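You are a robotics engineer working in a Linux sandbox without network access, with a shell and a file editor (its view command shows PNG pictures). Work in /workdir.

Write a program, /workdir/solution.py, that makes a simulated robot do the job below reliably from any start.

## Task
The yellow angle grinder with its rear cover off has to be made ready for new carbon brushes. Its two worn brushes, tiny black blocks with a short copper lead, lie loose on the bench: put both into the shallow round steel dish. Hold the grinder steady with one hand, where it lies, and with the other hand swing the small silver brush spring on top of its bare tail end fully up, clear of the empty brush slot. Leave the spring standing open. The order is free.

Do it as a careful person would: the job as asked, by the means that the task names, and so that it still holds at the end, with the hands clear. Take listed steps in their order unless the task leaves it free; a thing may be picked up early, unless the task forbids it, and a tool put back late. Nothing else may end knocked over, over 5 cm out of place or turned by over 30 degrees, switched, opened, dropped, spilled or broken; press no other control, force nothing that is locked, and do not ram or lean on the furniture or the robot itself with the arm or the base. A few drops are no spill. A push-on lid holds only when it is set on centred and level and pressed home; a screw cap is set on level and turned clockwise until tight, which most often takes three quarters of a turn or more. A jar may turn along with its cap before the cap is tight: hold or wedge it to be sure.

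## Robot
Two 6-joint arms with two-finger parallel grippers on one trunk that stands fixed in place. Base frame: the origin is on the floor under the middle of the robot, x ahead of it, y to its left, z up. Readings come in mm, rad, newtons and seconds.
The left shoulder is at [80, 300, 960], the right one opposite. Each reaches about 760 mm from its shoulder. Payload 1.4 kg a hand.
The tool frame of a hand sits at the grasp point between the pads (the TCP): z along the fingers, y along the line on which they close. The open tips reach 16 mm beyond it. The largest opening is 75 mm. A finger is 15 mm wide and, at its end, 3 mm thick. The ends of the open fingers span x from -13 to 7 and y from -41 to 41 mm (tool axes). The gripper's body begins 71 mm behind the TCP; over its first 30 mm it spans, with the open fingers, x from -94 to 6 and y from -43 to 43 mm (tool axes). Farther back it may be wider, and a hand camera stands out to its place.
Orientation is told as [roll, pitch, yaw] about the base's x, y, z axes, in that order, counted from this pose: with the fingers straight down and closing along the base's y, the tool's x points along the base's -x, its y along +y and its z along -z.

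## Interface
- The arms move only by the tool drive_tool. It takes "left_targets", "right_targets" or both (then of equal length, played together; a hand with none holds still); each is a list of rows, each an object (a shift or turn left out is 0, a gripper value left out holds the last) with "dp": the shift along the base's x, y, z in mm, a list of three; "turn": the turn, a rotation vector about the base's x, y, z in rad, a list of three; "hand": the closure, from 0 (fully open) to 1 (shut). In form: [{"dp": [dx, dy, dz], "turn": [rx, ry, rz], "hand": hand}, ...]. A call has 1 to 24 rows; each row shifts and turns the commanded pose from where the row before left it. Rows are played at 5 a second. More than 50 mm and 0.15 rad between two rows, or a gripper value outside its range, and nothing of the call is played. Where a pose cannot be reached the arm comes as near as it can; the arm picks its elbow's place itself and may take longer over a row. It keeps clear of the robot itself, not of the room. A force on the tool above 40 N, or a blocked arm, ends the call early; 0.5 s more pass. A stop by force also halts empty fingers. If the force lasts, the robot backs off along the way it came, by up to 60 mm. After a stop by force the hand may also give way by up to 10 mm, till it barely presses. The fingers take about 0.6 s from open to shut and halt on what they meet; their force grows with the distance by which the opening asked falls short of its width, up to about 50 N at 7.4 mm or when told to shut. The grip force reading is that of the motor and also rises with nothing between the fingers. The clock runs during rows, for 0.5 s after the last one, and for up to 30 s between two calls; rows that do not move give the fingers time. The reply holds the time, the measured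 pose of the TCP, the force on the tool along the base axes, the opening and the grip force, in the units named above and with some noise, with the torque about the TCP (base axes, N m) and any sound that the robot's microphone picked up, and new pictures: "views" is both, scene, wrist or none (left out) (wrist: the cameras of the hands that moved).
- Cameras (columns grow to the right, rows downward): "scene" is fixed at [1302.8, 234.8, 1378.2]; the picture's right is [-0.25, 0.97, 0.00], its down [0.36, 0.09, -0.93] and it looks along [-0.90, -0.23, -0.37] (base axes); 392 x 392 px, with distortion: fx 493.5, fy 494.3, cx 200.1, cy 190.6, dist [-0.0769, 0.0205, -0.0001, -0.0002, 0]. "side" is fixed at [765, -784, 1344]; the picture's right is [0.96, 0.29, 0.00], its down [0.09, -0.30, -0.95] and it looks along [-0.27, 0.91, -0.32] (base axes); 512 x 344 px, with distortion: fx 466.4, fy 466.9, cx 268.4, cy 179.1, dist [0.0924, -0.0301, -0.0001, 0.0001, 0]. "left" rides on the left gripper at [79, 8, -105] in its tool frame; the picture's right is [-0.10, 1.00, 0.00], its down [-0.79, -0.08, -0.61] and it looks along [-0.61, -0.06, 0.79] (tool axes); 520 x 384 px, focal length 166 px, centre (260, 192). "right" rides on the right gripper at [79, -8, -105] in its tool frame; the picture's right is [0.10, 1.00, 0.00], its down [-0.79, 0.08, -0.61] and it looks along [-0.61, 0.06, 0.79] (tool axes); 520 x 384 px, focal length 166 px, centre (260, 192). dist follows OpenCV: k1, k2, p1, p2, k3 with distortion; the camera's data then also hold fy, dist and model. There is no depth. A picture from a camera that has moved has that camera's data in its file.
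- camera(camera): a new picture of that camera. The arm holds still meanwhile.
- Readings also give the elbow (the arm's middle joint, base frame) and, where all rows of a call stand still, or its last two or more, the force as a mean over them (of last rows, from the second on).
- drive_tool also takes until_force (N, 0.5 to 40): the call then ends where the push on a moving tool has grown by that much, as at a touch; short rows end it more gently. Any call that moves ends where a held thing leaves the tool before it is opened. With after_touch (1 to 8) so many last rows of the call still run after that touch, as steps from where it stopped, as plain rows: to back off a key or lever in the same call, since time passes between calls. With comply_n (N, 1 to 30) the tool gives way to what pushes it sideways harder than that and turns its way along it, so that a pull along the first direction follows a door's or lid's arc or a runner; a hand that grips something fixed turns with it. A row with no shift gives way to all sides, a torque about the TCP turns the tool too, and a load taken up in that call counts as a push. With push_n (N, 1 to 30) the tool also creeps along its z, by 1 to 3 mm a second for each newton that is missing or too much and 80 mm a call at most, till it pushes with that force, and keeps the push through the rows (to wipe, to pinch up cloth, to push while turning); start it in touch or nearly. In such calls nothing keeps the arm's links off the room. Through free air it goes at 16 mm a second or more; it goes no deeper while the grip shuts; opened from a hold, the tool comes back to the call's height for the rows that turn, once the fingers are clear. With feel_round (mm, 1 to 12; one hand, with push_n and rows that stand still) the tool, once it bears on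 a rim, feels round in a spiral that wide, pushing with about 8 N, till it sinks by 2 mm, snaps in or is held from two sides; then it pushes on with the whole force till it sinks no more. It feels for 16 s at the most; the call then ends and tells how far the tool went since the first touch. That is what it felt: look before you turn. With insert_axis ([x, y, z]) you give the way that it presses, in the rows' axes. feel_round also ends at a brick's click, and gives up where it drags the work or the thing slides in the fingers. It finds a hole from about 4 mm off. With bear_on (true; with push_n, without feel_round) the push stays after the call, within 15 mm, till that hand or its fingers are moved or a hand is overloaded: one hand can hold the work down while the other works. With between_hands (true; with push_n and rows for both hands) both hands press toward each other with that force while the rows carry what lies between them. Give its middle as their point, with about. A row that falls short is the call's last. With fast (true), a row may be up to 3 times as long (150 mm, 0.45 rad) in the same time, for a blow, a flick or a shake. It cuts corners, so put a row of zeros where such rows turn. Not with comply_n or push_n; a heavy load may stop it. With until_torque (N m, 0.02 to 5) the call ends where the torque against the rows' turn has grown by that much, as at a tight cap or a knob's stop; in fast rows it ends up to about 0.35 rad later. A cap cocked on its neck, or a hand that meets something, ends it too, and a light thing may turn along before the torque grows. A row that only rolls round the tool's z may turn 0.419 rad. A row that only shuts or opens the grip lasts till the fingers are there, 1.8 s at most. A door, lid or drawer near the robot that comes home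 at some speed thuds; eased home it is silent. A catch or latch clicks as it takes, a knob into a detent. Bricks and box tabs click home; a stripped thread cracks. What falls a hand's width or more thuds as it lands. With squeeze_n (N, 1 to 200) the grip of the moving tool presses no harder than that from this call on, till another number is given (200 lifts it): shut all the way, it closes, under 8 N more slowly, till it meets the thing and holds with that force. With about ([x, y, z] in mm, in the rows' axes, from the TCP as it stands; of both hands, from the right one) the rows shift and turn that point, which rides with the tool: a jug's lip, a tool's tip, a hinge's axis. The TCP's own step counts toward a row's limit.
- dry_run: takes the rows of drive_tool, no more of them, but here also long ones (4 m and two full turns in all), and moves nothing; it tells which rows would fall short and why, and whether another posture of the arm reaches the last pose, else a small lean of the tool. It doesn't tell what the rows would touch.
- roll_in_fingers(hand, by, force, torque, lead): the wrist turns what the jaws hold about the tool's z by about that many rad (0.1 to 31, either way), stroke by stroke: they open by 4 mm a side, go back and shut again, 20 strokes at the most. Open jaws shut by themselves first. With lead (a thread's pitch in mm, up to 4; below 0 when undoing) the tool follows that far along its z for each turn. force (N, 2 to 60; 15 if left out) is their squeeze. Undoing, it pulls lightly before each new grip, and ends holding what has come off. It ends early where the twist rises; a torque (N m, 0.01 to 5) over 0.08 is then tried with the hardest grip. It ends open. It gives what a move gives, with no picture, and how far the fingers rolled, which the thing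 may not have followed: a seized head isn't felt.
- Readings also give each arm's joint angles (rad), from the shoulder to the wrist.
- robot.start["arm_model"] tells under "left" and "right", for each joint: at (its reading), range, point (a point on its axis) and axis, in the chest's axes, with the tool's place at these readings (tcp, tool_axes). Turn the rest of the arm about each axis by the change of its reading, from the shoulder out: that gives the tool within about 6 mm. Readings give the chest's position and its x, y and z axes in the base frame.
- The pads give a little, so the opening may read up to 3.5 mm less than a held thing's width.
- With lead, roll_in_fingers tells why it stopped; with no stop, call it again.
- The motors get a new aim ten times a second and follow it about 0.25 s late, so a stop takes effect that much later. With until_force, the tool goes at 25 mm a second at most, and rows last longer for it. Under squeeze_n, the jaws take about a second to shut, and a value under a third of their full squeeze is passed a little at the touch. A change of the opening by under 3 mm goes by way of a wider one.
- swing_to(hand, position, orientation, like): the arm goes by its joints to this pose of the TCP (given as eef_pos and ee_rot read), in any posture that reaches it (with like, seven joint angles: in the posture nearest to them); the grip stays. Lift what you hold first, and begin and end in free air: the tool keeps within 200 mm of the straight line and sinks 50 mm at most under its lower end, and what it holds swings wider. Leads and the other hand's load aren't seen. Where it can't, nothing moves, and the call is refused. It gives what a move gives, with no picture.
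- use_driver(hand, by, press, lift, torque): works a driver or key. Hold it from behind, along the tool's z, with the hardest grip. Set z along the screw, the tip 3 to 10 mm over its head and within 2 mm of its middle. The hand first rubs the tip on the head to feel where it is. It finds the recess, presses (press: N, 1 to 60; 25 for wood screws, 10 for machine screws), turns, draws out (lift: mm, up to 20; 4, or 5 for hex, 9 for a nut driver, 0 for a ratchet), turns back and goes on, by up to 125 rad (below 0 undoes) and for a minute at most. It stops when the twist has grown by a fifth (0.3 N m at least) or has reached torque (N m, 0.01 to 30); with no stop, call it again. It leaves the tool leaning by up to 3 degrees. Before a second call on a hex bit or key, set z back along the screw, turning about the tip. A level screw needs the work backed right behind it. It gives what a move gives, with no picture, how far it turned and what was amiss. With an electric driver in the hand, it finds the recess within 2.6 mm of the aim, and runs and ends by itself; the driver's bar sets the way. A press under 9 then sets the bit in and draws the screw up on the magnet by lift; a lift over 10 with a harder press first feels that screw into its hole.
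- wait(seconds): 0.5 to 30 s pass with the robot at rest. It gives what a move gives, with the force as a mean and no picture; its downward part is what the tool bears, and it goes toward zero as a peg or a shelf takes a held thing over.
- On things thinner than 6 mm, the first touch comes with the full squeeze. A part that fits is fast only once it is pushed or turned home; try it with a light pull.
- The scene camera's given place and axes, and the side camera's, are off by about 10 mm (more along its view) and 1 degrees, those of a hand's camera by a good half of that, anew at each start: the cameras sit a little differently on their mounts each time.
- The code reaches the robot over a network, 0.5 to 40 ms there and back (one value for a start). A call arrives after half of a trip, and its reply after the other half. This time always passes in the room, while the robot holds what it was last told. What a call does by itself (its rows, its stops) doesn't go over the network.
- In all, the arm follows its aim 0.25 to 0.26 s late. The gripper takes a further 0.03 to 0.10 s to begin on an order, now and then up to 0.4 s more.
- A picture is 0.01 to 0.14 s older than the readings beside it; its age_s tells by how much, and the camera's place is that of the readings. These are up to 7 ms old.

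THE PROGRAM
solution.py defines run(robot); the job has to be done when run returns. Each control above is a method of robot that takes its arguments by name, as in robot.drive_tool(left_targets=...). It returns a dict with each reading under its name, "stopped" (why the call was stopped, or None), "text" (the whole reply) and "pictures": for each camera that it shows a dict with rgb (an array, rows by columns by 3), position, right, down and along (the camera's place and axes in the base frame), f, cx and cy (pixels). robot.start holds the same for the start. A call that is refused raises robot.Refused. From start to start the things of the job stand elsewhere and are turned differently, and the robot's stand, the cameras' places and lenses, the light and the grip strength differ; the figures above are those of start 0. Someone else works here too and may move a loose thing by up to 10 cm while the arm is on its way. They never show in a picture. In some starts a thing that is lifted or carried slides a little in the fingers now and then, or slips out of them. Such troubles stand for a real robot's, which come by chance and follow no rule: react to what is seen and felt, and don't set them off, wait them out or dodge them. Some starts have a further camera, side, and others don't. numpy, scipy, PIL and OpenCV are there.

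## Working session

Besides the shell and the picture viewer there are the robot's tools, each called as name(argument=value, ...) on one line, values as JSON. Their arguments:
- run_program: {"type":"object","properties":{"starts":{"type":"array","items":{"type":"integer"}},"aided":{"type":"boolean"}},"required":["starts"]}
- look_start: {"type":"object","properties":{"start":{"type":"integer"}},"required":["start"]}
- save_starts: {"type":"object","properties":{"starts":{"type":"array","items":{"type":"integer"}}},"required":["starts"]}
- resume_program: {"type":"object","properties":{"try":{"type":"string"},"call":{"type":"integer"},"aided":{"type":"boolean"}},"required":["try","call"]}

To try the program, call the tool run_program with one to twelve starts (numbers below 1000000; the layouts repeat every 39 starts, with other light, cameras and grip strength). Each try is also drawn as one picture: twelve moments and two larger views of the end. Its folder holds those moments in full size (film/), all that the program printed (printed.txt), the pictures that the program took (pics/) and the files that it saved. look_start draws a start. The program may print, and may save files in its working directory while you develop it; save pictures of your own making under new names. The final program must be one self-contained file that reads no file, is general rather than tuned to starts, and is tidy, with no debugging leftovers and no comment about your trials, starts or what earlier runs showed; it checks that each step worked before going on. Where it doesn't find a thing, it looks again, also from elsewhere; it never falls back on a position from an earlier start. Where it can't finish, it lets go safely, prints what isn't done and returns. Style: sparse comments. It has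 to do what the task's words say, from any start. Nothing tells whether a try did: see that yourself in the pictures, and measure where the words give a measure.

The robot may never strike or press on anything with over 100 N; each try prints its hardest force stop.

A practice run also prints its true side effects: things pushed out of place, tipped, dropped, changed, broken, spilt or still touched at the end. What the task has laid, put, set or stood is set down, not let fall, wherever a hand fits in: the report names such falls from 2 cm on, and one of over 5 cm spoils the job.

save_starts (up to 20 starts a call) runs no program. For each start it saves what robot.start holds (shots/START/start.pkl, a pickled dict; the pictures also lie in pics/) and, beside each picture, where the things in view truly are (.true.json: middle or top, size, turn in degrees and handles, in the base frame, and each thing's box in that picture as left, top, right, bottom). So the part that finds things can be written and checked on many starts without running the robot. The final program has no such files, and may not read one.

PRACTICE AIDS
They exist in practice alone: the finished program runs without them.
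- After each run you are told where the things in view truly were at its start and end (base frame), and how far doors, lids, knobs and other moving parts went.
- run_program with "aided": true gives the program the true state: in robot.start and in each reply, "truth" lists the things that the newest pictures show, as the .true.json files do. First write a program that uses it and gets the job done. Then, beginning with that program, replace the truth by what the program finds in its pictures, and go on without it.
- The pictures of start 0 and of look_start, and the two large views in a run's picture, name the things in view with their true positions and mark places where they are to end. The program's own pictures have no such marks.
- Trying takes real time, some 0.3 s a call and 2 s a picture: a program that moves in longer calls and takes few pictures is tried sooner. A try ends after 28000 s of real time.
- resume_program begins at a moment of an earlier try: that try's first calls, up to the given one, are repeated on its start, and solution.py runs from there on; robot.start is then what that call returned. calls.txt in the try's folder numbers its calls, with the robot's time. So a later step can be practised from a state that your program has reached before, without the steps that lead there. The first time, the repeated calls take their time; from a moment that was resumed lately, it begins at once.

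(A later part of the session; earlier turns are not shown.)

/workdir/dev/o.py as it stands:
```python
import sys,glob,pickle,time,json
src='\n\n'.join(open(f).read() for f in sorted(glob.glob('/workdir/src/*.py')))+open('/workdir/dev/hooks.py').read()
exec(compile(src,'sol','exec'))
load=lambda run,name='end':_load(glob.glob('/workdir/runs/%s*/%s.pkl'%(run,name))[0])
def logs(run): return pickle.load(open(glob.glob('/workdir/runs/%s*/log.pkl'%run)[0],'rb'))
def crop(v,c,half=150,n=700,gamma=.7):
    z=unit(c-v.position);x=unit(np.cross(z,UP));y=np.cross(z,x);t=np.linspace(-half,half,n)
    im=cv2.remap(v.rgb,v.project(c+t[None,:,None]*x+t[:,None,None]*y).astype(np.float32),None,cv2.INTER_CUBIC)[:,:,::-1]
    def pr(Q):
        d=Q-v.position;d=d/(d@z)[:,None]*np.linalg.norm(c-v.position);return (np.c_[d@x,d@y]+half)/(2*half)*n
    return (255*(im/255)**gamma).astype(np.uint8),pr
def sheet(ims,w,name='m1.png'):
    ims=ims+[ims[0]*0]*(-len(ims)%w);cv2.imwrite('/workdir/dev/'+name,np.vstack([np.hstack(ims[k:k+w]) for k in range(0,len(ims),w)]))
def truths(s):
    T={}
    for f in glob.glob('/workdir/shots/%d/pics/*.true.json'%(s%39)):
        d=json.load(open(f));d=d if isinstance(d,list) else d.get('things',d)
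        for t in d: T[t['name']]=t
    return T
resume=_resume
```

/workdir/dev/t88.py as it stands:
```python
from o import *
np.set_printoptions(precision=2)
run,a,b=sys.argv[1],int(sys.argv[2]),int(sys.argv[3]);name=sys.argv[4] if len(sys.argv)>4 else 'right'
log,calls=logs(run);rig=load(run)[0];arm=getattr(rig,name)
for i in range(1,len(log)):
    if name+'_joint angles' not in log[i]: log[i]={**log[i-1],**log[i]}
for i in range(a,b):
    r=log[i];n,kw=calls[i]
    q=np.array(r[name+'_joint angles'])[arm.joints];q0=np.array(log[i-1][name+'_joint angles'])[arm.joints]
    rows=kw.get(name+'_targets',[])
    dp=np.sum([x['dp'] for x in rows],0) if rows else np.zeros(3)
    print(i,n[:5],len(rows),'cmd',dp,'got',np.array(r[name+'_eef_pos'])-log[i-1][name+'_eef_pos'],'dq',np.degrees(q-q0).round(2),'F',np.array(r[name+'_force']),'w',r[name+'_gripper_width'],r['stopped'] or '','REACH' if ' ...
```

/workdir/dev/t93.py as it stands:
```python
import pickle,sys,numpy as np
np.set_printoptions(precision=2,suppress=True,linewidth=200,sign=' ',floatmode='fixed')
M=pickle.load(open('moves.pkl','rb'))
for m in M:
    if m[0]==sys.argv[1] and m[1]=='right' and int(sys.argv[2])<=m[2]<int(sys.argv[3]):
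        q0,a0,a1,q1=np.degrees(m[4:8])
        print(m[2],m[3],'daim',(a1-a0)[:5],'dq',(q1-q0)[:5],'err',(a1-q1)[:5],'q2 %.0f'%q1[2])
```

View /workdir/dev/m1.png

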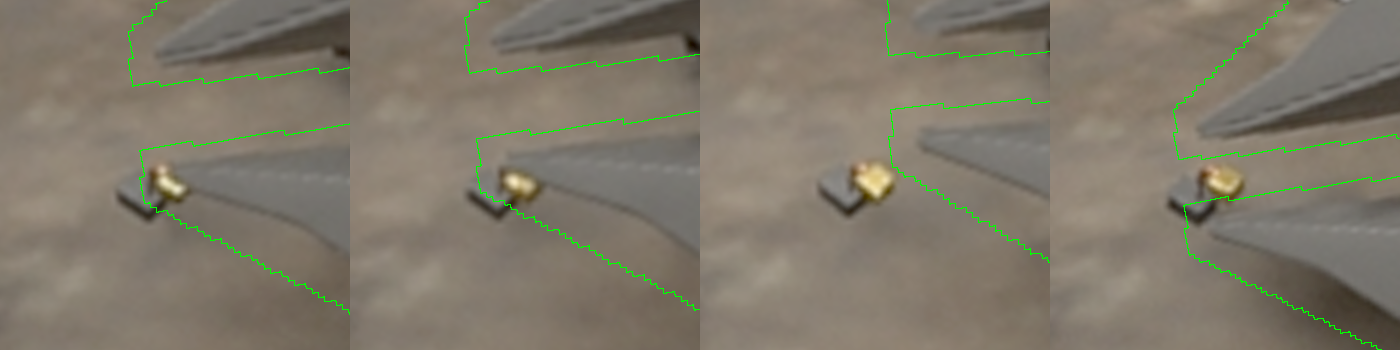

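```bash
cd /workdir/dev; python - <<'E'
from o import *
_,keep,tr=load('034_start151');print(' '.join(tr))
_,keep,tr=load('034_start138');print(' '.join(tr))
E
python t93.py 034_start151 199 211; python t88.py 034_start151 169 183 | cut -d' ' -f1,4- | sed 's/dq.*F/F/'
```

```text
171:-7.4,-8.4,7.3 172:-8.5,-9.7,4.0 173:-8.3,-9.1,3.6 174:-8.2,-9.0,3.6 175:-8.2,-9.4,1.6 176:-8.2,-9.4,1.6 177:-5.9,-9.7,0.6 178:-5.9,-9.6,0.7 179:-5.9,-9.5,1.9 180:-5.6,-9.5,1.4 181:-5.6,-9.4,1.6 182:-5.4,-9.4,1.7 200:-8.4,-10.0,0.7 201:-8.4,-9.9,0.6 202:-7.8,-9.9,0.7 203:-6.1,-9.0,0.7 204:-6.0,-9.0,0.6 205:-5.4,-9.5,0.8 206:-5.5,-9.5,0.5 207:-5.4,-9.5,0.6 208:-5.2,-9.5,0.4 209:-5.0,-9.5,0.4 210:-4.8,-9.5,0.5 231:-9.0,-10.4,-0.2 232:-8.1,-8.8,0.5 233:-8.0,-8.7,0.4 234:-6.2,-8.4,0.3 235:-6.3,-8.8,0.1 236:-6.0,-9.2,0.1 237:-5.2,-9.4,0.2 238:-5.1,-9.4,0.1 239:-4.9,-9.6,0.1 240:-4.7,-9.6,0.0 241:-4.5,-9.7,-0.5 242:-4.1,-9.6,-0.4 243:-4.1,-9.7,-0.5 244:4.0,-10.2,1.0 245:5.3,-10.2,0.5 246:5.1,-9.9,0.5 247:7.9,-8.5,1.3
398:-9.5,-9.2,2.7 399:-7.7,-10.4,3.2 400:-6.4,-9.6,4.0 401:-5.0,-9.1,4.4 402:-2.4,-9.2,3.7 403:-1.7,-10.7,-0.2 404:-1.7,-10.8,-0.3 405:-1.9,-10.8,-0.3 406:-3.0,-11.3,-0.0 407:-3.1,-11.3,0.0 408:-3.7,-11.0,0.5 409:-2.9,-10.3,3.3 410:-1.4,-9.7,4.3 411:-0.0,-9.3,3.4 412:0.9,-11.4,1.2 413:1.0,-9.9,0.5 414:0.0,-8.6,0.3 415:-0.4,-9.0,0.4 416:-0.6,-8.9,0.5 417:-1.0,-9.3,0.6 418:-1.6,-9.3,1.0 419:-1.2,-8.9,3.4 420:-1.1,-9.0,3.2 421:-0.4,-10.0,3.2 422:2.0,-9.8,0.4 423:2.0,-9.8,0.5 424:1.6,-10.0,0.2 425:1.5,-10.0,0.6 426:1.4,-10.0,1.3 427:2.0,-9.2,4.9 428:2.3,-9.1,4.7 429:2.9,-9.0,2.6 430:4.1,-9.9,0.8 431:4.3,-10.2,0.8 432:4.4,-9.7,1.1 433:4.4,-9.7,1.2 434:4.4,-9.7,1.1 435:4.4,-9.7,1.3 436:4.4,-9.6,1.9 437:5.4,-9.0,2.9 438:7.1,-8.9,2.1 439:7.4,-9.2,2.1
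199 5 daim [ 0.48 -1.84  3.04 -3.19  0.20] dq [ 0.40 -0.25  1.91 -2.55  0.16] err [ 0.36 -0.97  1.31 -1.00  0.40] q2 54
200 2 daim [ 0.18  0.05  0.51 -0.26  0.11] dq [ 0.19 -0.07  1.09 -0.90  0.04] err [ 0.35 -0.85  0.72 -0.36  0.48] q2 55
201 2 daim [-0.00  0.02  0.07 -0.41  0.07] dq [ 0.01  0.04 -0.06  0.05  0.00] err [ 0.34 -0.88  0.85 -0.82  0.55] q2 55
202 2 daim [-0.01  0.02  0.06 -0.39  0.07] dq [ 0.11 -0.04  0.01 -0.11  0.39] err [ 0.22 -0.82  0.91 -1.10  0.23] q2 55
203 2 daim [-0.01  0.02  0.07 -0.39  0.07] dq [-0.05 -0.17  0.52 -0.96 -0.09] err [ 0.26 -0.63  0.45 -0.53  0.38] q2 56
204 2 daim [-0.07  0.01  0.06 -0.32  0.08] dq [-0.06  0.05 -0.06  0.03 -0.01] err [ 0.25 -0.66  0.58 -0.87  0.48] q2 56
205 2 daim [-0.08  0.01  0.05 -0.31  0.08] dq [ 0.06 -0.01 -0.06 -0.02  0.25] err [ 0.12 -0.64  0.69 -1.16  0.30] q2 56
206 2 daim [-0.03  0.02  0.08 -0.37  0.08] dq [-0.09 -0.03  0.13 -0.10 -0.02] err [ 0.17 -0.58  0.65 -1.44  0.40] q2 56
207 2 daim [-0.04  0.01  0.05 -0.34  0.07] dq [ 0.02 -0.02  0.02 -0.02  0.01] err [ 0.10 -0.55  0.67 -1.76  0.46] q2 56
208 2 daim [-0.04  0.02  0.06 -0.36  0.07] dq [-0.06  0.08 -0.09  0.02 -0.00] err [ 0.12 -0.61  0.82 -2.14  0.53] q2 56
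209 2 daim [-0.04  0.01  0.04 -0.33  0.06] dq [ 0.03 -0.32  0.64 -0.61  0.02] err [ 0.05 -0.28  0.22 -1.86  0.57] q2 56
210 2 daim [-0.04  0.01  0.04 -0.33  0.06] dq [-0.05  0.01 -0.03 -0.02  0.02] err [ 0.06 -0.28  0.29 -2.17  0.61] q2 56
169 cmd [-0.97  0.82 -0.61] got [-0.5  0.7 -1.9] F [7.2 2.  2.2] w 26.2  
170 cmd [-0.87  0.22  2.02] got [-1.4 -0.5  0.1] F [ 0.6 -0.4 -1.9] w 26.2  
171 cmd [1.18 0.93 1.11] got [2.1 1.7 6.6] F [10.8  3.   4.1] w 26.2  
172 cmd [ 0.05 -0.23 -3.87] got [-1.  -0.7 -3.4] F [-0.2 -0.6 -0.8] w 26.2  
173 cmd [-0.    0.24 -1.52] got [ 0.2  0.7 -0.3] F [3.2 0.3 1.1] w 26.2  
174 cmd [ 0.03 -0.22 -1.31] got [0.1 0.  0. ] F [1.7 0.5 0.4] w 26.2  
175 cmd [ 0.02 -0.24 -1.31] got [ 0.1 -0.1 -2. ] F [3.4 0.9 0.7] w 26.2  
176 cmd [ 1.32 -0.17  0.13] got [ 0.1 -0.2  0. ] F [-1.  -0.4  0.3] w 26.2  
177 cmd [ 1.32 -0.17  0.13] got [ 2.   0.3 -1. ] F [2.9 0.3 0.7] w 26.2  
178 cmd [ 1.31 -0.1   0.84] got [ 0.1 -0.2  0.1] F [ 0.5 -0.3 -0.4] w 26.2  
179 cmd [ 1.31 -0.12  0.8 ] got [ 0.1 -0.3  1.2] F [-4.9 -1.2 -2.5] w 26.7  
180 cmd [ 1.31 -0.09 -0.04] got [ 0.5 -0.3 -0.5] F [5.  1.4 1.9] w 26.2  
181 cmd [ 1.31 -0.17  0.29] got [ 0.4 -0.6  0.2] F [2.3 1.9 0.8] w 26.2  
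182 cmd [ 1.31 -0.17  0.17] got [ 0.2 -0.2  0.1] F [-4.6 -1.9 -2.4] w 26.4  
```

```bash
cd /workdir && wc -l src/*.py && cat src/a_core.py src/d_rig.py
```

```text
  502 src/a_core.py
  100 src/b_room.py
  241 src/c_find.py
  192 src/d_rig.py
   51 src/e_map.py
  252 src/f_brush.py
  177 src/g_spring.py
   21 src/h_run.py
 1536 total
"""Put the worn brushes into the dish, then hold the grinder and open its brush spring.

All lengths are in mm and all angles in rad.  The arms' readings are off by
several degrees, so each arm is calibrated against its own camera as it goes.
"""
import functools

import cv2
import numpy as np
from scipy import ndimage, signal, sparse
from scipy.optimize import least_squares, minimize
from scipy.sparse.csgraph import connected_components
from scipy.spatial import cKDTree
from scipy.spatial.transform import Rotation

UP = np.array([0.0, 0.0, 1.0])
FINGERS_DOWN = np.diag([-1.0, 1.0, -1.0])
MAX_OPENING, PUSH_OPENING, FINGER_SPHERES = 75.0, 26.0, 46
# Along a finger: z, half its thickness, and the x of its slanted edge.
FINGER_SECTIONS = [(13, 2, -7), (7, 2.5, -10), (0, 3.2, -13), (-8, 4, -20), (-17, 5, -30), (-27, 6.3, -42),
                   (-38, 7.7, -55), (-50, 9.2, -70), (-62, 11, -86)]
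FINGERTIP_OUTLINE = np.array([[-5.5, 0, 14.3], [5.5, 0.3, 15.3], [5.5, 2.5, 15.3], [7.5, 6, -4.7]])

PINCH_POINT, PINCH_OPENINGS, TIP_END, TIP_HALF_WIDTH = np.array([0.5, 0, 12.0]), (12.0, 22.0), 15.5, 5.5
BARRED = 100.0

WORKSPACE = (260, -560), (900, 520)
# First looks of the right hand, mirrored for the left: bearing, reach and height; swing, lean and roll.
LOOKS = [(0.3, 350, 1120, -0.7, 1.3, -1.0), (0.1, 470, 1100, 0.6, 0.6, -1.2), (0.1, 510, 1110, 0.3, 0.6, -1.5),
         (0.0, 660, 1120, 0.5, 1.3, -1.1), (0.5, 540, 1110, -0.2, 0.8, -1.5), (0.45, 500, 1100, 0.0, 0.7, 0.0),
         (0.4, 510, 1120, -0.6, 0.7, 1.3), (0.7, 510, 1120, -0.3, 1.2, 1.5), (0.0, 380, 1110, 0.6, 0.7, 1.5)]
DISH_RADIUS, DISH_HEIGHT, DISH_FLOOR = 74.0, 41.0, 14.0
TRAVEL_GAP, RELEASE_HEIGHT, RELEASE_OPENING = 32.0, DISH_FLOOR + 16, 13.0
# Weights of the log colours, and the limits of their sum.
MATERIALS = {"brass": ([0.9, 0.7, -0.9], (-0.3, 1)), "brass on steel": ([0, 1, -1], (-0.1, 0.6)),
             "carbon": ([-1.2, -0.4, 0.6], (-0.1, 0.8)), "copper": ([1, -1.25, 0.25], (0, 1))}
# The brushes, from the middle of the terminal: the block's middle, its half size, and the course of the lead.
BRUSH_FORMS = [([-7.6, 0, -10.7], [4, 2.5, 2], [[-6.5, 0, -8.7], [-6.3, 0, -2.3], [-4.8, 0, -0.3], [-2.5, 0, 0]]),
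               ([-8.8, 0, -8.1], [5.3, 2.5, 4], [[-3.5, 0, -7.1], [-1.8, 0, -6.7], [-0.2, 0, -5.1], [0.2, 0, -2.5]])]
TERMINAL_HALF_SIZE = np.array([1.9, 2.4, 1.9])

# The grinder's frame: the origin is the top of the spring's post, y runs toward the gear head.
GRINDER_TILT, POST_HEIGHT = np.radians(8.6), 53.0
GRINDER_AXIS = np.array([-5.0, 0.0, -25.5])
BODY_SECTIONS = np.array([[-60, 17, 28], [-40, 18, 30], [-20, 20, 32], [15, 33, 33], [32, 33, 33],
                          [50, 33, 33], [68, 33, 33], [82, 33, 33], [114, 35, 42]], float)
BODY_END, HEAD_GRIP = 123.0, (-5, 182, -15)
SPRING_SHUT, SPRING_SWING, SPRING_LENGTH, SPRING_LEVEL = np.radians(-118.5), np.radians(80), 10.1, -0.5
SPRING_OPEN, PUSH_END, FINGERTIP_THICKNESS = np.radians(74), 7.3, 2.8
# Patches on top of the tail: x from and to, y from and to, z, and how much red they show.
HOLDER_PATCHES = [(-9, 0, -5.8, -5.7, -2.8, 1), (-9, 0, -15.8, -15.7, -2.8, 1), (-9, -8.9, -14.4, -6, -2.8, 1),
                  (-0.5, -0.4, -14.4, -6, -2.8, 1), (-7.15, -2, -13.8, -7, -2.8, 0), (-8.4, -1, -17.8, -17.7, -2.8, 0),
                  (-11, -10.9, -14.4, -6, -2.8, 0), (1.5, 1.6, -14.4, -6, -2.8, 0), (-0.3, 0, 0, 0.1, 0, 1)]
TAIL_PATCHES = HOLDER_PATCHES + [(-18.5, -16, -26, 1, -4.3, 1), (6, 8.5, -22, 1, -4.3, 1), (-20, 10, -27.5, -26, -7, 1),
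                                 (-13, 3, -22, -19, -6.8, 0), (-8, -4, -3, 0, -6, 0)]


class Failure(Exception):
    """A step could not be carried out."""


# ---------------------------------------------------------------- geometry

def turn(vector):
    return Rotation.from_rotvec(vector).as_matrix()


def turn_vector(matrix):
    return Rotation.from_matrix(matrix).as_rotvec()


def unit(v):
    return v / np.linalg.norm(v, axis=-1, keepdims=True)


def wrap(angle):
    return (angle + np.pi) % (2 * np.pi) - np.pi


def heading(angle):
    return np.stack([np.cos(angle), np.sin(angle), np.zeros_like(angle)], -1)


def skew(v):
    s = np.zeros(v.shape[:-1] + (3, 3))
    s[..., 0, 1], s[..., 0, 2], s[..., 1, 2] = -v[..., 2], v[..., 1], -v[..., 0]
    return s - np.swapaxes(s, -1, -2)


def grid(*axes):
    return np.stack(np.meshgrid(*axes, indexing="ij"), -1).reshape(-1, len(axes))


def box(middle, half_size, step):
    """Points that fill a box."""
    return middle + grid(*(np.linspace(-h, h, max(2, 1 + round(2 * h / step))) for h in half_size))


def polyline(corners):
    return np.vstack([np.linspace(a, b, 4, endpoint=False) for a, b in zip(corners, corners[1:])])


def attitude(azimuth, lean, roll=0.0):
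    """Tool axes with the fingers leaning out of the vertical toward the azimuth."""
    angles = np.stack(np.broadcast_arrays(azimuth, -np.asarray(lean), -np.asarray(roll)), -1)
    return Rotation.from_euler("ZYZ", angles).as_matrix() @ FINGERS_DOWN


# -------------------------------------------------------------------- arms

class Arm:
    """Kinematics of one arm, and what has been learnt about its errors."""

    BACKLASH = np.radians([0.13, 0, 0, 0, 0, 0])

    def __init__(self, start, name):
        self.name = name
        model = start["arm_model"][name]
        chest, axes = np.array(start["chest position"]), np.array(start["chest axes"])
        self.joints = [i for i, a in enumerate(model["axis"]) if np.any(a)]
        self.zero = np.array(model["at"])[self.joints]
        self.limits = np.array(model["range"])[self.joints]
        self.points = np.array(model["point"])[self.joints] @ axes + chest
        self.axes = unit(np.array(model["axis"])[self.joints] @ axes)
        self.tcp = np.array(model["tcp"]) @ axes + chest
        self.tool = turn(turn_vector((np.array(model["tool_axes"]) @ axes).T))
        p, a = self.points, self.axes
        wrist = p[5] + a[5] * ((p[4] - p[5]) @ a[5])
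        self.wrist_in_tool = (wrist - self.tcp) @ self.tool
        self.lengths = [np.linalg.norm(v) for v in (p[2] - p[1], p[3] - p[2], wrist - p[3])]
        self.shape_zero = self._shape(self.tcp, self.tool)[0]
        self.signs = np.sign([wrap(self._shape(*self.forward(self.zero + 0.05 * e)[:2])[0]
                                   - self.shape_zero) @ e for e in np.eye(6)])

        self.q, self.play = self.zero, np.zeros(6)
        self.read(start)
        self.play = np.zeros(6)
        picture = start["pictures"][name]
        position, rotation = self.forward(self.q)[:2]
        camera = turn(turn_vector(np.array([picture[k] for k in ("right", "down", "along")]).T))
        self.focal, self.centre = picture["f"], np.array([picture["cx"], picture["cy"]]) - 0.5
        self.picture_shape = picture["rgb"].shape[:2]
        self.lens_nominal = (picture["position"] - position) @ rotation, rotation.T @ camera
        # Joint offsets, sag under gravity, shift and turn of the camera on its mount.
        self.calibration = np.zeros(18)
        self.aim = self.home = self.q.copy()
        self.way = np.zeros(6)

    def read(self, reply):
        self.position = np.array(reply[self.name + "_eef_pos"])
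        self.rotation = Rotation.from_euler("xyz", reply[self.name + "_ee_rot"]).as_matrix() @ FINGERS_DOWN
        self.opening = reply[self.name + "_gripper_width"]
        self.force = np.array(reply[self.name + "_force"])
        q = np.array(reply[self.name + "_joint angles"])[self.joints]
        position, rotation, points, axes = self.forward(q)
        jacobian = np.vstack([np.cross(axes, position - points).T / 0.1, axes.T / 1e-3, np.eye(6) / 1e-3])
        error = np.r_[(self.position - position) / 0.1, turn_vector(self.rotation @ rotation.T) / 1e-3, np.zeros(6)]
        q = q + np.linalg.lstsq(jacobian, error, rcond=None)[0]
        self.q, self.play = q, np.clip(self.play - (q - self.q), -self.BACKLASH, self.BACKLASH)

    def forward(self, q):
        """Tool position and axes, and each joint's point and axis."""
        rotation, shift, points, axes = np.eye(3), np.zeros(3), [], []
        for point, axis, step in zip(self.points, self.axes, turn(self.axes * (q - self.zero)[:, None])):
            points.append(rotation @ point + shift)
            axes.append(rotation @ axis)
            shift = shift + rotation @ (point - step @ point)
            rotation = rotation @ step
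        return rotation @ self.tcp + shift, rotation @ self.tool, np.array(points), np.array(axes)

    def _shape(self, position, rotation):
        """The six geometric angles of the arm for tool poses, and the cosine of the elbow's bend."""
        upper, fore, hand = self.lengths
        wrist = position + rotation @ self.wrist_in_tool - self.points[0]
        azimuth = np.arctan2(wrist[..., 1], wrist[..., 0])
        out, side = heading(azimuth), heading(azimuth + np.pi / 2)
        x, z = rotation[..., 0], rotation[..., 2]
        lean = np.arctan2((z * out).sum(-1), -z[..., 2])
        shoulder = self.points[1] - self.points[0]
        r = np.hypot(wrist[..., 0], wrist[..., 1]) - np.hypot(*shoulder[:2]) - hand * np.sin(lean)
        h = wrist[..., 2] - shoulder[2] + hand * np.cos(lean)
        stretch = (r * r + h * h - upper ** 2 - fore ** 2) / (2 * upper * fore)
        bend = np.arccos(np.clip(stretch, -1, 1))
        rise = np.arctan2(r, h) - np.arctan2(fore * np.sin(bend), upper + fore * np.cos(bend))
        across = unit(np.cross(side, z))
        roll = np.arctan2((x * np.cross(z, across)).sum(-1), (x * across).sum(-1))
        swing = np.arcsin(np.clip((z * side).sum(-1), -1, 1))
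        return np.stack([azimuth, rise, bend, np.pi - lean - rise - bend, swing, roll], -1), stretch

    def inverse(self, position, rotation):
        """Motor angles that truly bring the tool to these poses, and their margin to the arm's limits."""
        shape, stretch = self._shape(position, rotation)
        q = self.zero + self.signs * wrap(shape - self.shape_zero) - self.calibration[:6] - self.play
        if q.ndim == 1:
            q = q - self.calibration[6:12] * self.levers(q)
        margin = np.minimum(q - self.limits[:, 0], self.limits[:, 1] - q).min(-1)
        return q, np.minimum(margin, (0.975 - stretch) * 2)

    def levers(self, q):
        """How strongly the hand's weight loads each joint."""
        position, rotation, points, axes = self.forward(q)
        load = np.cross(position + rotation @ [-45.0, 0.0, -110.0] - points, -UP)
        return (load * axes).sum(1) / [400, 400, 400, 130, 55, 55]

    def true_angles(self, q):
        return q + self.calibration[:6] + self.calibration[6:12] * self.levers(q) + self.play

    def pose(self, q=None):
        return self.forward(self.true_angles(self.q if q is None else q))[:2]

    def locate(self, point):
        position, rotation = self.pose()
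        return position + rotation @ point

    def lens(self):
        """The camera's place and axes in the tool frame."""
        place, axes = self.lens_nominal
        return place + self.calibration[12:15], axes @ turn(self.calibration[15:])

    def free_mask(self, opening):
        """The part of the camera's picture that the hand itself does not hide."""
        mask, (place, axes) = np.full(self.picture_shape, 255, np.uint8), self.lens()
        finger = np.array([[8, -2, 18], [-8, -2, 18], [8, 5, 18], [12, 24, -62], [14, 22, -76], [-92, -4, -66]])
        parts = [grid([-95, 12], [-50, 50], [-88, -62]), grid([-80, -8], [-35, 35], [-150, -85])]
        for part in parts + [(finger + [0, opening / 2, 0]) * [1, side, 1] for side in (-1, 1)]:
            local = (part - place) @ axes
            pixels = local[:, :2] / np.maximum(local[:, 2:], 10) * self.focal + self.centre
            cv2.fillConvexPoly(mask, cv2.convexHull(pixels.round().astype(np.int32)), 0)
        return mask

    def raised(self, q, angle):
        """The same posture, lifted at the shoulder."""
        return q - angle * self.signs[1] * np.eye(6)[1]

    def reach(self, point):
        return np.hypot(*(point - self.points[0])[:2])

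    def azimuth(self, point):
        d = np.asarray(point) - self.points[0]
        return np.arctan2(d[..., 1], d[..., 0])


# ------------------------------------------------- pictures and calibration

class View:
    """A picture of a hand camera and the place it was taken from."""

    def __init__(self, arm, picture):
        self.arm, self.rgb, self.f, self.centre = arm, picture["rgb"], arm.focal, arm.centre
        self.q, self.opening, self.levers = arm.q + arm.play, arm.opening, arm.levers(arm.q)
        self.play = np.zeros(6)
        self.place()
        self.free = arm.free_mask(arm.opening)
        self.light = np.log(self.rgb.astype(np.float32).mean(2) + 10)

    def yellow(self):
        red, green, blue = cv2.split(self.rgb.astype(np.float32))
        return np.clip((np.minimum(red, 1.4 * green) - blue) / (red + 25) * 4 - 1.2, 0, 1)

    def contrast(self):
        """For each material, how much more like it each pixel is than its surroundings."""
        ratio = np.log((self.rgb + np.float32(10)) / (cv2.medianBlur(self.rgb, 41) + np.float32(10)))
        return {name: (ratio @ np.float32(weights)).clip(*limits) for name, (weights, limits) in MATERIALS.items()}

    def foreign(self):
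        """How surely each pixel shows something other than the bench around it."""
        small = cv2.resize(self.rgb, None, fx=0.25, fy=0.25, interpolation=cv2.INTER_AREA)
        bench = cv2.resize(cv2.medianBlur(small, 25), self.rgb.shape[1::-1])
        ratio = np.log((cv2.GaussianBlur(self.rgb.astype(np.float32), (0, 0), 0.6) + 4) / (bench + 4.0))
        blue, bright = ratio[..., 2] - ratio[..., 0], ratio.mean(2)
        sign = np.max([blue / 0.16, -blue / 0.35, np.abs(bright) / 0.8], 0).clip(0, 1)
        return ndimage.grey_closing(sign.astype(np.float32), 3)

    def place(self):
        """Update the pose; return its derivatives by the joints' play and by the calibration."""
        arm = self.arm
        q = self.q + arm.calibration[:6] + arm.calibration[6:12] * self.levers + self.play
        self.tool_position, self.tool_rotation, points, axes = arm.forward(q)
        place, lens = arm.lens()
        self.position = self.tool_position + self.tool_rotation @ place
        self.rotation = self.tool_rotation @ lens
        by_joint = np.vstack([np.cross(axes, self.position - points).T, axes.T])
        by_mount = np.zeros((6, 6))
        by_mount[:3, :3], by_mount[3:, 3:] = self.tool_rotation, self.rotation
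        return by_joint, np.hstack([by_joint, by_joint * self.levers, by_mount])

    def project(self, points):
        local = (points - self.position) @ self.rotation
< truncated lines 302-443 >
...and its pixel."""
        links, total = np.vstack(self.links), self.first[-1]
        label = connected_components(sparse.coo_matrix((np.ones(len(links)), links.T), (total, total)), False)[1]
        view = np.repeat(np.arange(len(self.views)), np.diff(self.first))
        keep = np.unique(label * len(self.views) + view, return_index=True)[1]
        keep = keep[np.bincount(label[keep])[label[keep]] >= 2]
        track = np.unique(label[keep], return_inverse=True)[1]
        return view[keep], track, np.vstack([(v.pixels - v.centre) / v.f for v in self.views])[keep]

    def solve(self, rounds=4, doubt=1.5):
        """Refine everything; doubt is the pixel error still believed in the first round."""
        views, n = self.views, len(self.views)
        if not sum(map(len, self.links)):
            return
        index, track, seen = self._tracks()
        count, focal = track.max() + 1, views[0].f
        anchor = np.unique(track, return_index=True)[1]
        origin = np.array([v.position for v in views])[index[anchor]]
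        basis = np.array([v.rotation for v in views])[index[anchor]]
        # Each feature is a direction from its first camera and an inverse depth.
        state = np.c_[seen[anchor], np.full(count, 1e-3)]

        def blocks(jacobian, columns, width):
            return sparse.bsr_matrix((jacobian, columns, np.arange(len(columns) + 1)),
                                     shape=(2 * len(columns), width * jacobian.shape[2])).tocsr()

        for step in range(-3, rounds):
            chain = np.zeros((6 * n, 6 * n + len(self.mean)))
            for i, v in enumerate(views):
                k, rows = 6 * n + 18 * self.arms.index(v.arm), slice(6 * i, 6 * i + 6)
                chain[rows, rows], chain[rows, k:k + 18] = v.place()
            axes = np.array([v.rotation.T for v in views])[index]
            base = origin[track] - np.array([v.position for v in views])[index]
            by_state = np.concatenate([basis[track][:, :, :2], base[:, :, None]], 2)
            ray = np.einsum("nij,nj->ni", by_state, state[track]) + basis[track][:, :, 2]
            local = np.einsum("nij,nj->ni", axes, ray)
            depth = np.maximum(local[:, 2:], 0.05)
            error = (seen - local[:, :2] / depth) * focal
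            size = np.linalg.norm(error, axis=1)
            scale = max(0.6, doubt * 0.7 ** step) * (30 if step == -3 else 1)
            weight = ((local[:, 2] > 0.05) / np.sqrt(1 + (size / scale) ** 2) / 0.4)[:, None]
            by_ray = (axes[:, :2] - local[:, :2, None] / depth[:, None] * axes[:, 2:]) * (weight * focal / depth)[:, None]
            by_point, residual = by_ray @ by_state, (error * weight).ravel()
            normal = np.tile(np.diag([1.0, 1.0, 1e4]), (count, 1, 1))
            np.add.at(normal, track, by_point.transpose(0, 2, 1) @ by_point)
            inverse = sparse.bsr_matrix((np.linalg.inv(normal), np.arange(count), np.arange(count + 1))).tocsr()
            points = blocks(by_point, track, count)
            pull = points.T @ residual
            if step >= 0:
                cameras = blocks(np.concatenate([-by_ray * state[track, 2, None, None], by_ray @ skew(ray)], 2), index, n)
                mixed = cameras.T @ points
                reduced = (cameras.T @ cameras - mixed @ inverse @ mixed.T).toarray()
                prior = np.diag(np.r_[np.tile(self.PLAY, n) ** -2.0, np.zeros(len(self.mean))])
                prior[6 * n:, 6 * n:] = self.information
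                away = np.concatenate([v.play for v in views] + [arm.calibration for arm in self.arms])
                away[6 * n:] -= self.mean
                covariance = np.linalg.inv(chain.T @ reduced @ chain + prior)
                change = covariance @ (chain.T @ (cameras.T @ residual - mixed @ (inverse @ pull)) - prior @ away)
                pull = pull - mixed.T @ (chain @ change)
                for v, d in zip(views, change[:6 * n].reshape(-1, 6)):
                    v.play += d
                for arm, d in zip(self.arms, change[6 * n:].reshape(-1, 18)):
                    arm.calibration += d
            state += (inverse @ pull).reshape(-1, 3)
            state[:, 2] = state[:, 2].clip(-1e-4, 0.04)

        self.learnt = np.linalg.inv(covariance[6 * n:, 6 * n:])
        for i, v in enumerate(views):
            v.place()
            v.support = int(((index == i) & (size < 1)).sum())
# ------------------------------------------------------------ moving the arms

class Rig:
    """Moves the arms in the calibrated frame and takes their pictures."""

    EASE = np.array([1, 0.2, 1, 1.5, 1, 0]) ** 2
    TRAIL = np.radians([[-0.2, -0.65, -0.45, -0.15, -0.4, -0.3], [0.15, 0.7, 0, 0.45, 0.25, 0.3]])
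    SLACK = np.radians([0.15, 0, 0.05, 0.15, 0.15, 0])

    def __init__(self, robot):
        self.robot = robot
        self.arms = self.right, self.left = Arm(robot.start, "right"), Arm(robot.start, "left")
        self.survey = Survey(self.arms)
        self.reply, self.room = robot.start, None
        self.rng = np.random.default_rng(0)

    def other(self, arm):
        return self.left if arm is self.right else self.right

    def take_arm(self, cost):
        """The arm with the least cost, once the other one is out of its way."""
        arm = min(self.arms, key=cost)
        self.park(self.other(arm))
        return arm

    def park(self, arm):
        for _ in range(3):
            if np.array_equal(arm.aim, arm.home) or self.travel(arm, arm.home):
                return
        raise Failure("the %s arm is blocked" % arm.name)

    def drive(self, arm, aims, opening=None, rest=1, **options):
        """Play a path of motor angles; return whether it ran to its end."""
        poses = [arm.forward(q)[:2] for q in [arm.aim, *aims]]
        rows = [{"dp": (b[0] - a[0]).tolist(), "turn": turn_vector(b[1] @ a[1].T).tolist()}
                for a, b in zip(poses, poses[1:])]
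        rows += [{"dp": [0, 0, 0]} for _ in range(rest)]
        if opening is not None:
            rows[0]["hand"] = float(np.clip(1 - opening / MAX_OPENING, 0, 1))
        for k in range(0, len(rows), 24):
            self.reply = self.robot.drive_tool(**{arm.name + "_targets": rows[k:k + 24]}, **options)
            self.right.read(self.reply)
            self.left.read(self.reply)
            if self.reply["stopped"] or "out of reach" in self.reply["text"]:
                arm.aim = arm.q.copy()
                return False
        if len(aims):
            arm.aim = np.array(aims[-1])
        return True

    def sweep(self, arm, *stations, step=35.0, **options):
        """Go through these motor angles along straight lines in joint space, in rows of at most that step."""
        aims = [arm.aim]
        for q in stations:
            for n in range(1, 400):
                leg = np.linspace(aims[-1], q, n + 1)
                poses = [arm.forward(a)[:2] for a in leg]
                if all(np.linalg.norm(b[0] - a[0]) < step and np.linalg.norm(turn_vector(b[1] @ a[1].T)) < 0.13
                       for a, b in zip(poses, poses[1:])):
                    break
            aims.extend(leg[1:])
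        return self.drive(arm, aims[1:], **options)

    def clearances(self, arm, position, rotation, opening):
        """For each tool pose and each sphere of the hand and forearm, its gap to the things and to the bench."""
        def spheres(of, at, axes, width):
            hand = hand_spheres(of, width)
            wrist = at + axes @ of.wrist_in_tool
            forearm = wrist[..., None, :] + np.c_[[50, 110]] * unit(of.points[1] + 60 * UP - wrist)[..., None, :]
            centres = at[..., None, :] + hand[:, :3] @ np.swapaxes(axes, -1, -2)
            return np.concatenate([centres, forearm], -2), np.r_[hand[:, 3], 36, 36]

        centres, radii = spheres(arm, position, rotation, opening)
        partner = self.other(arm)
        gaps = self.room.gaps(centres)
        for centre, radius in zip(*spheres(partner, *partner.pose(), partner.opening)):
            if radius > 8:
                gaps = np.minimum(gaps, np.linalg.norm(centres - centre, axis=-1) - radius - 5)
        return gaps - radii, centres[..., 2] - self.room.bench - radii

    def clearance(self, arm, position, rotation, opening=MAX_OPENING):
        return np.minimum(*self.clearances(arm, position, rotation, opening)).min(-1)

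    def travel(self, arm, q, opening=None):
        """Go to these motor angles, up and over whatever is in the way."""
        def gap(a, b):
            poses = [arm.pose(x) for x in np.linspace(a, b, 2 + int(np.abs(a - b).max() / 0.04))]
            return self.clearance(arm, *map(np.array, zip(*poses)), max(arm.opening, opening or 0)).min()

        def lowest(a, b):
            for angle in np.arange(0, 0.6, 0.02):
                if gap(arm.raised(a, angle), arm.raised(b, angle)) > TRAVEL_GAP:
                    return arm.raised(a, angle), arm.raised(b, angle)
            raise Failure("there is no free way for the %s arm" % arm.name)

        start, end = lowest(lowest(arm.aim, arm.aim)[0], lowest(q, q)[0])
        return ((np.array_equal(start, arm.aim) or self.sweep(arm, start, step=16, rest=0))
                and self.sweep(arm, end, opening=opening, rest=2 * np.array_equal(end, q))
                and (np.array_equal(end, q) or self.sweep(arm, q, step=12, rest=2)))

    def glide(self, arm, position, rotation, step=8.0, onward=False, **options):
        """Go to a nearby pose along a straight line, leading each joint by what its friction takes.

        Onward from another glide, the joints that keep their direction keep the lead that they have shown to need.
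        """
        start, axes = arm.pose()
        shares = np.linspace(0, 1, 2 + int(np.linalg.norm(position - start) / step))[1:]
        swing = turn_vector(rotation @ axes.T)
        aims, margins = zip(*(arm.inverse(start + s * (position - start), turn(s * swing) @ axes) for s in shares))
        change = aims[-1] - arm.q
        way = np.sign(change) * (np.abs(change) > np.radians(0.2))
        keep = (way == 0) | onward & (way == arm.way)
        lead = np.where(keep, arm.aim - arm.q, np.where(way > 0, self.TRAIL[1], self.TRAIL[0]))
        arm.way = np.where(way == 0, arm.way, way)
        return min(margins) > -0.03 and self.sweep(arm, *(aims + lead), **{"rest": 2, **options})

    def nudge(self, arm, shift, point, **options):
        """Shift a point of the tool a little, sparing the joints that stick most."""
        position, rotation, points, axes = arm.forward(arm.true_angles(arm.q))
        jacobian = np.cross(axes, position + rotation @ point - points).T
        change = 0.7 * self.EASE * (jacobian.T @ np.linalg.solve(jacobian * self.EASE @ jacobian.T + 300 * np.eye(3), shift))
        way = np.sign(change) * (np.abs(change) > np.radians(0.08))
        slack = np.clip(self.SLACK - way * (arm.aim - arm.q), 0, np.radians(0.3))
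        return self.sweep(arm, arm.aim + change + way * slack, step=6, **options)

    def settle(self, arm, target, point, tolerance=1.0):
        """Bring a point of the tool onto a nearby target; return how far off it stays."""
        sizes = [np.inf] * 4
        for _ in range(20):
            error = target - arm.locate(point)
            sizes.append(np.linalg.norm(error))
            stuck = min(sizes[-4:]) > max(4, sizes[-5] - 1)
            if sizes[-1] < tolerance * max(1, len(sizes) / 12) or stuck or not self.nudge(arm, error * min(1, 8 / sizes[-1]), point):
                break
        return np.linalg.norm(target - arm.locate(point))

    def look(self, arm):
        view = View(arm, self.robot.camera(camera=arm.name)["pictures"][arm.name])
        self.survey.add(view)
        return view

    def angles(self, arm, point, count):
        """A wide choice of the tool's azimuth, lean and roll for work at this point."""
        return self.rng.uniform([-1.1, 0, -2.2], [1.1, 1.5, 2.2], (count, 3)) + [arm.azimuth(point), 0, 0]

    def strain(self, arm, position, rotation, opening, allowance, comfort):
        """A cost that grows near the arm's limits and near obstacles; the fingers may come closer by the allowance."""
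        q, margin = arm.inverse(position, rotation)
        cost, k = BARRED * (2 - 10 * margin), margin > -0.05
        things, bench = self.clearances(arm, position[k], rotation[k], opening)
        things[:, :FINGER_SPHERES] += allowance
        gap = np.minimum(things.min(1), bench[:, FINGER_SPHERES:].min(1))
        beyond = np.maximum(-10 * margin[k], -gap / 20)
        cost[k] = (1.5 * (0.9 - q[k, 2]).clip(0) ** 2 + 0.3 * (1 - margin[k] / 0.1).clip(0)
                   + 2 * (1 - gap / comfort).clip(0) ** 2 + BARRED * (beyond > 0) * (1 + beyond))
        return cost

    def vantage(self, arm, target, directions, distances, extent, steepness, bias):
        """Motor angles for a close, open view of the target from a direction unlike the given ones."""
        n, rng = 12000, self.rng
        elevation = np.arcsin(rng.uniform(np.sin(steepness), 1, n))[:, None]
        direction = heading(rng.uniform(-np.pi, np.pi, n)) * np.cos(elevation) + UP * np.sin(elevation)
        distance = rng.uniform(*distances, n)
        rotation = attitude(*self.angles(arm, target, n).T)
        place, lens = arm.lens()
        position = target + direction * distance[:, None] - rotation @ place
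        q, margin = arm.inverse(position, rotation)
        local = -np.einsum("ni,nij->nj", direction, rotation @ lens)
        depth = np.maximum(local[:, 2], 0.01)
        pixels = local[:, :2] / depth[:, None] * arm.focal + arm.centre
        room_in_picture = ndimage.distance_transform_edt(np.pad(arm.free_mask(arm.opening), 1))
        room_in_picture = ndimage.map_coordinates(room_in_picture, pixels.T[::-1] + 1, order=0)
        good = np.nonzero((margin > 0.04) & (room_in_picture > extent * arm.focal / distance / depth ** 1.5))[0]
        good = good[self.clearance(arm, position[good], rotation[good], arm.opening) > 24]
        good = good[self.room.in_sight(target, target + direction[good])]
        if not len(good):
            return None, None
        novelty = np.min([np.linalg.norm(direction - d, axis=1) for d in directions] + [np.full(n, 0.65)], 0)
        cost = np.log(distance * depth ** 0.5) - 2.5 * novelty + 0.08 * np.abs(q - arm.q).max(1) - direction @ bias
        best = good[cost[good].argmin()]
        return arm.inverse(position[best], rotation[best])[0], direction[best]

    def inspect(self, arm, target, count, distances, extent, steepness=0.6, bias=(0, 0, 0)):
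        """Take pictures of the target from several sides."""
        views, directions = [], []
        for _ in range(count):
            q, direction = self.vantage(arm, target, directions, distances, extent, steepness, bias)
            if q is not None and self.travel(arm, q):
                views.append(self.look(arm))
                directions.append(direction)
        self.survey.solve()
        return views
```

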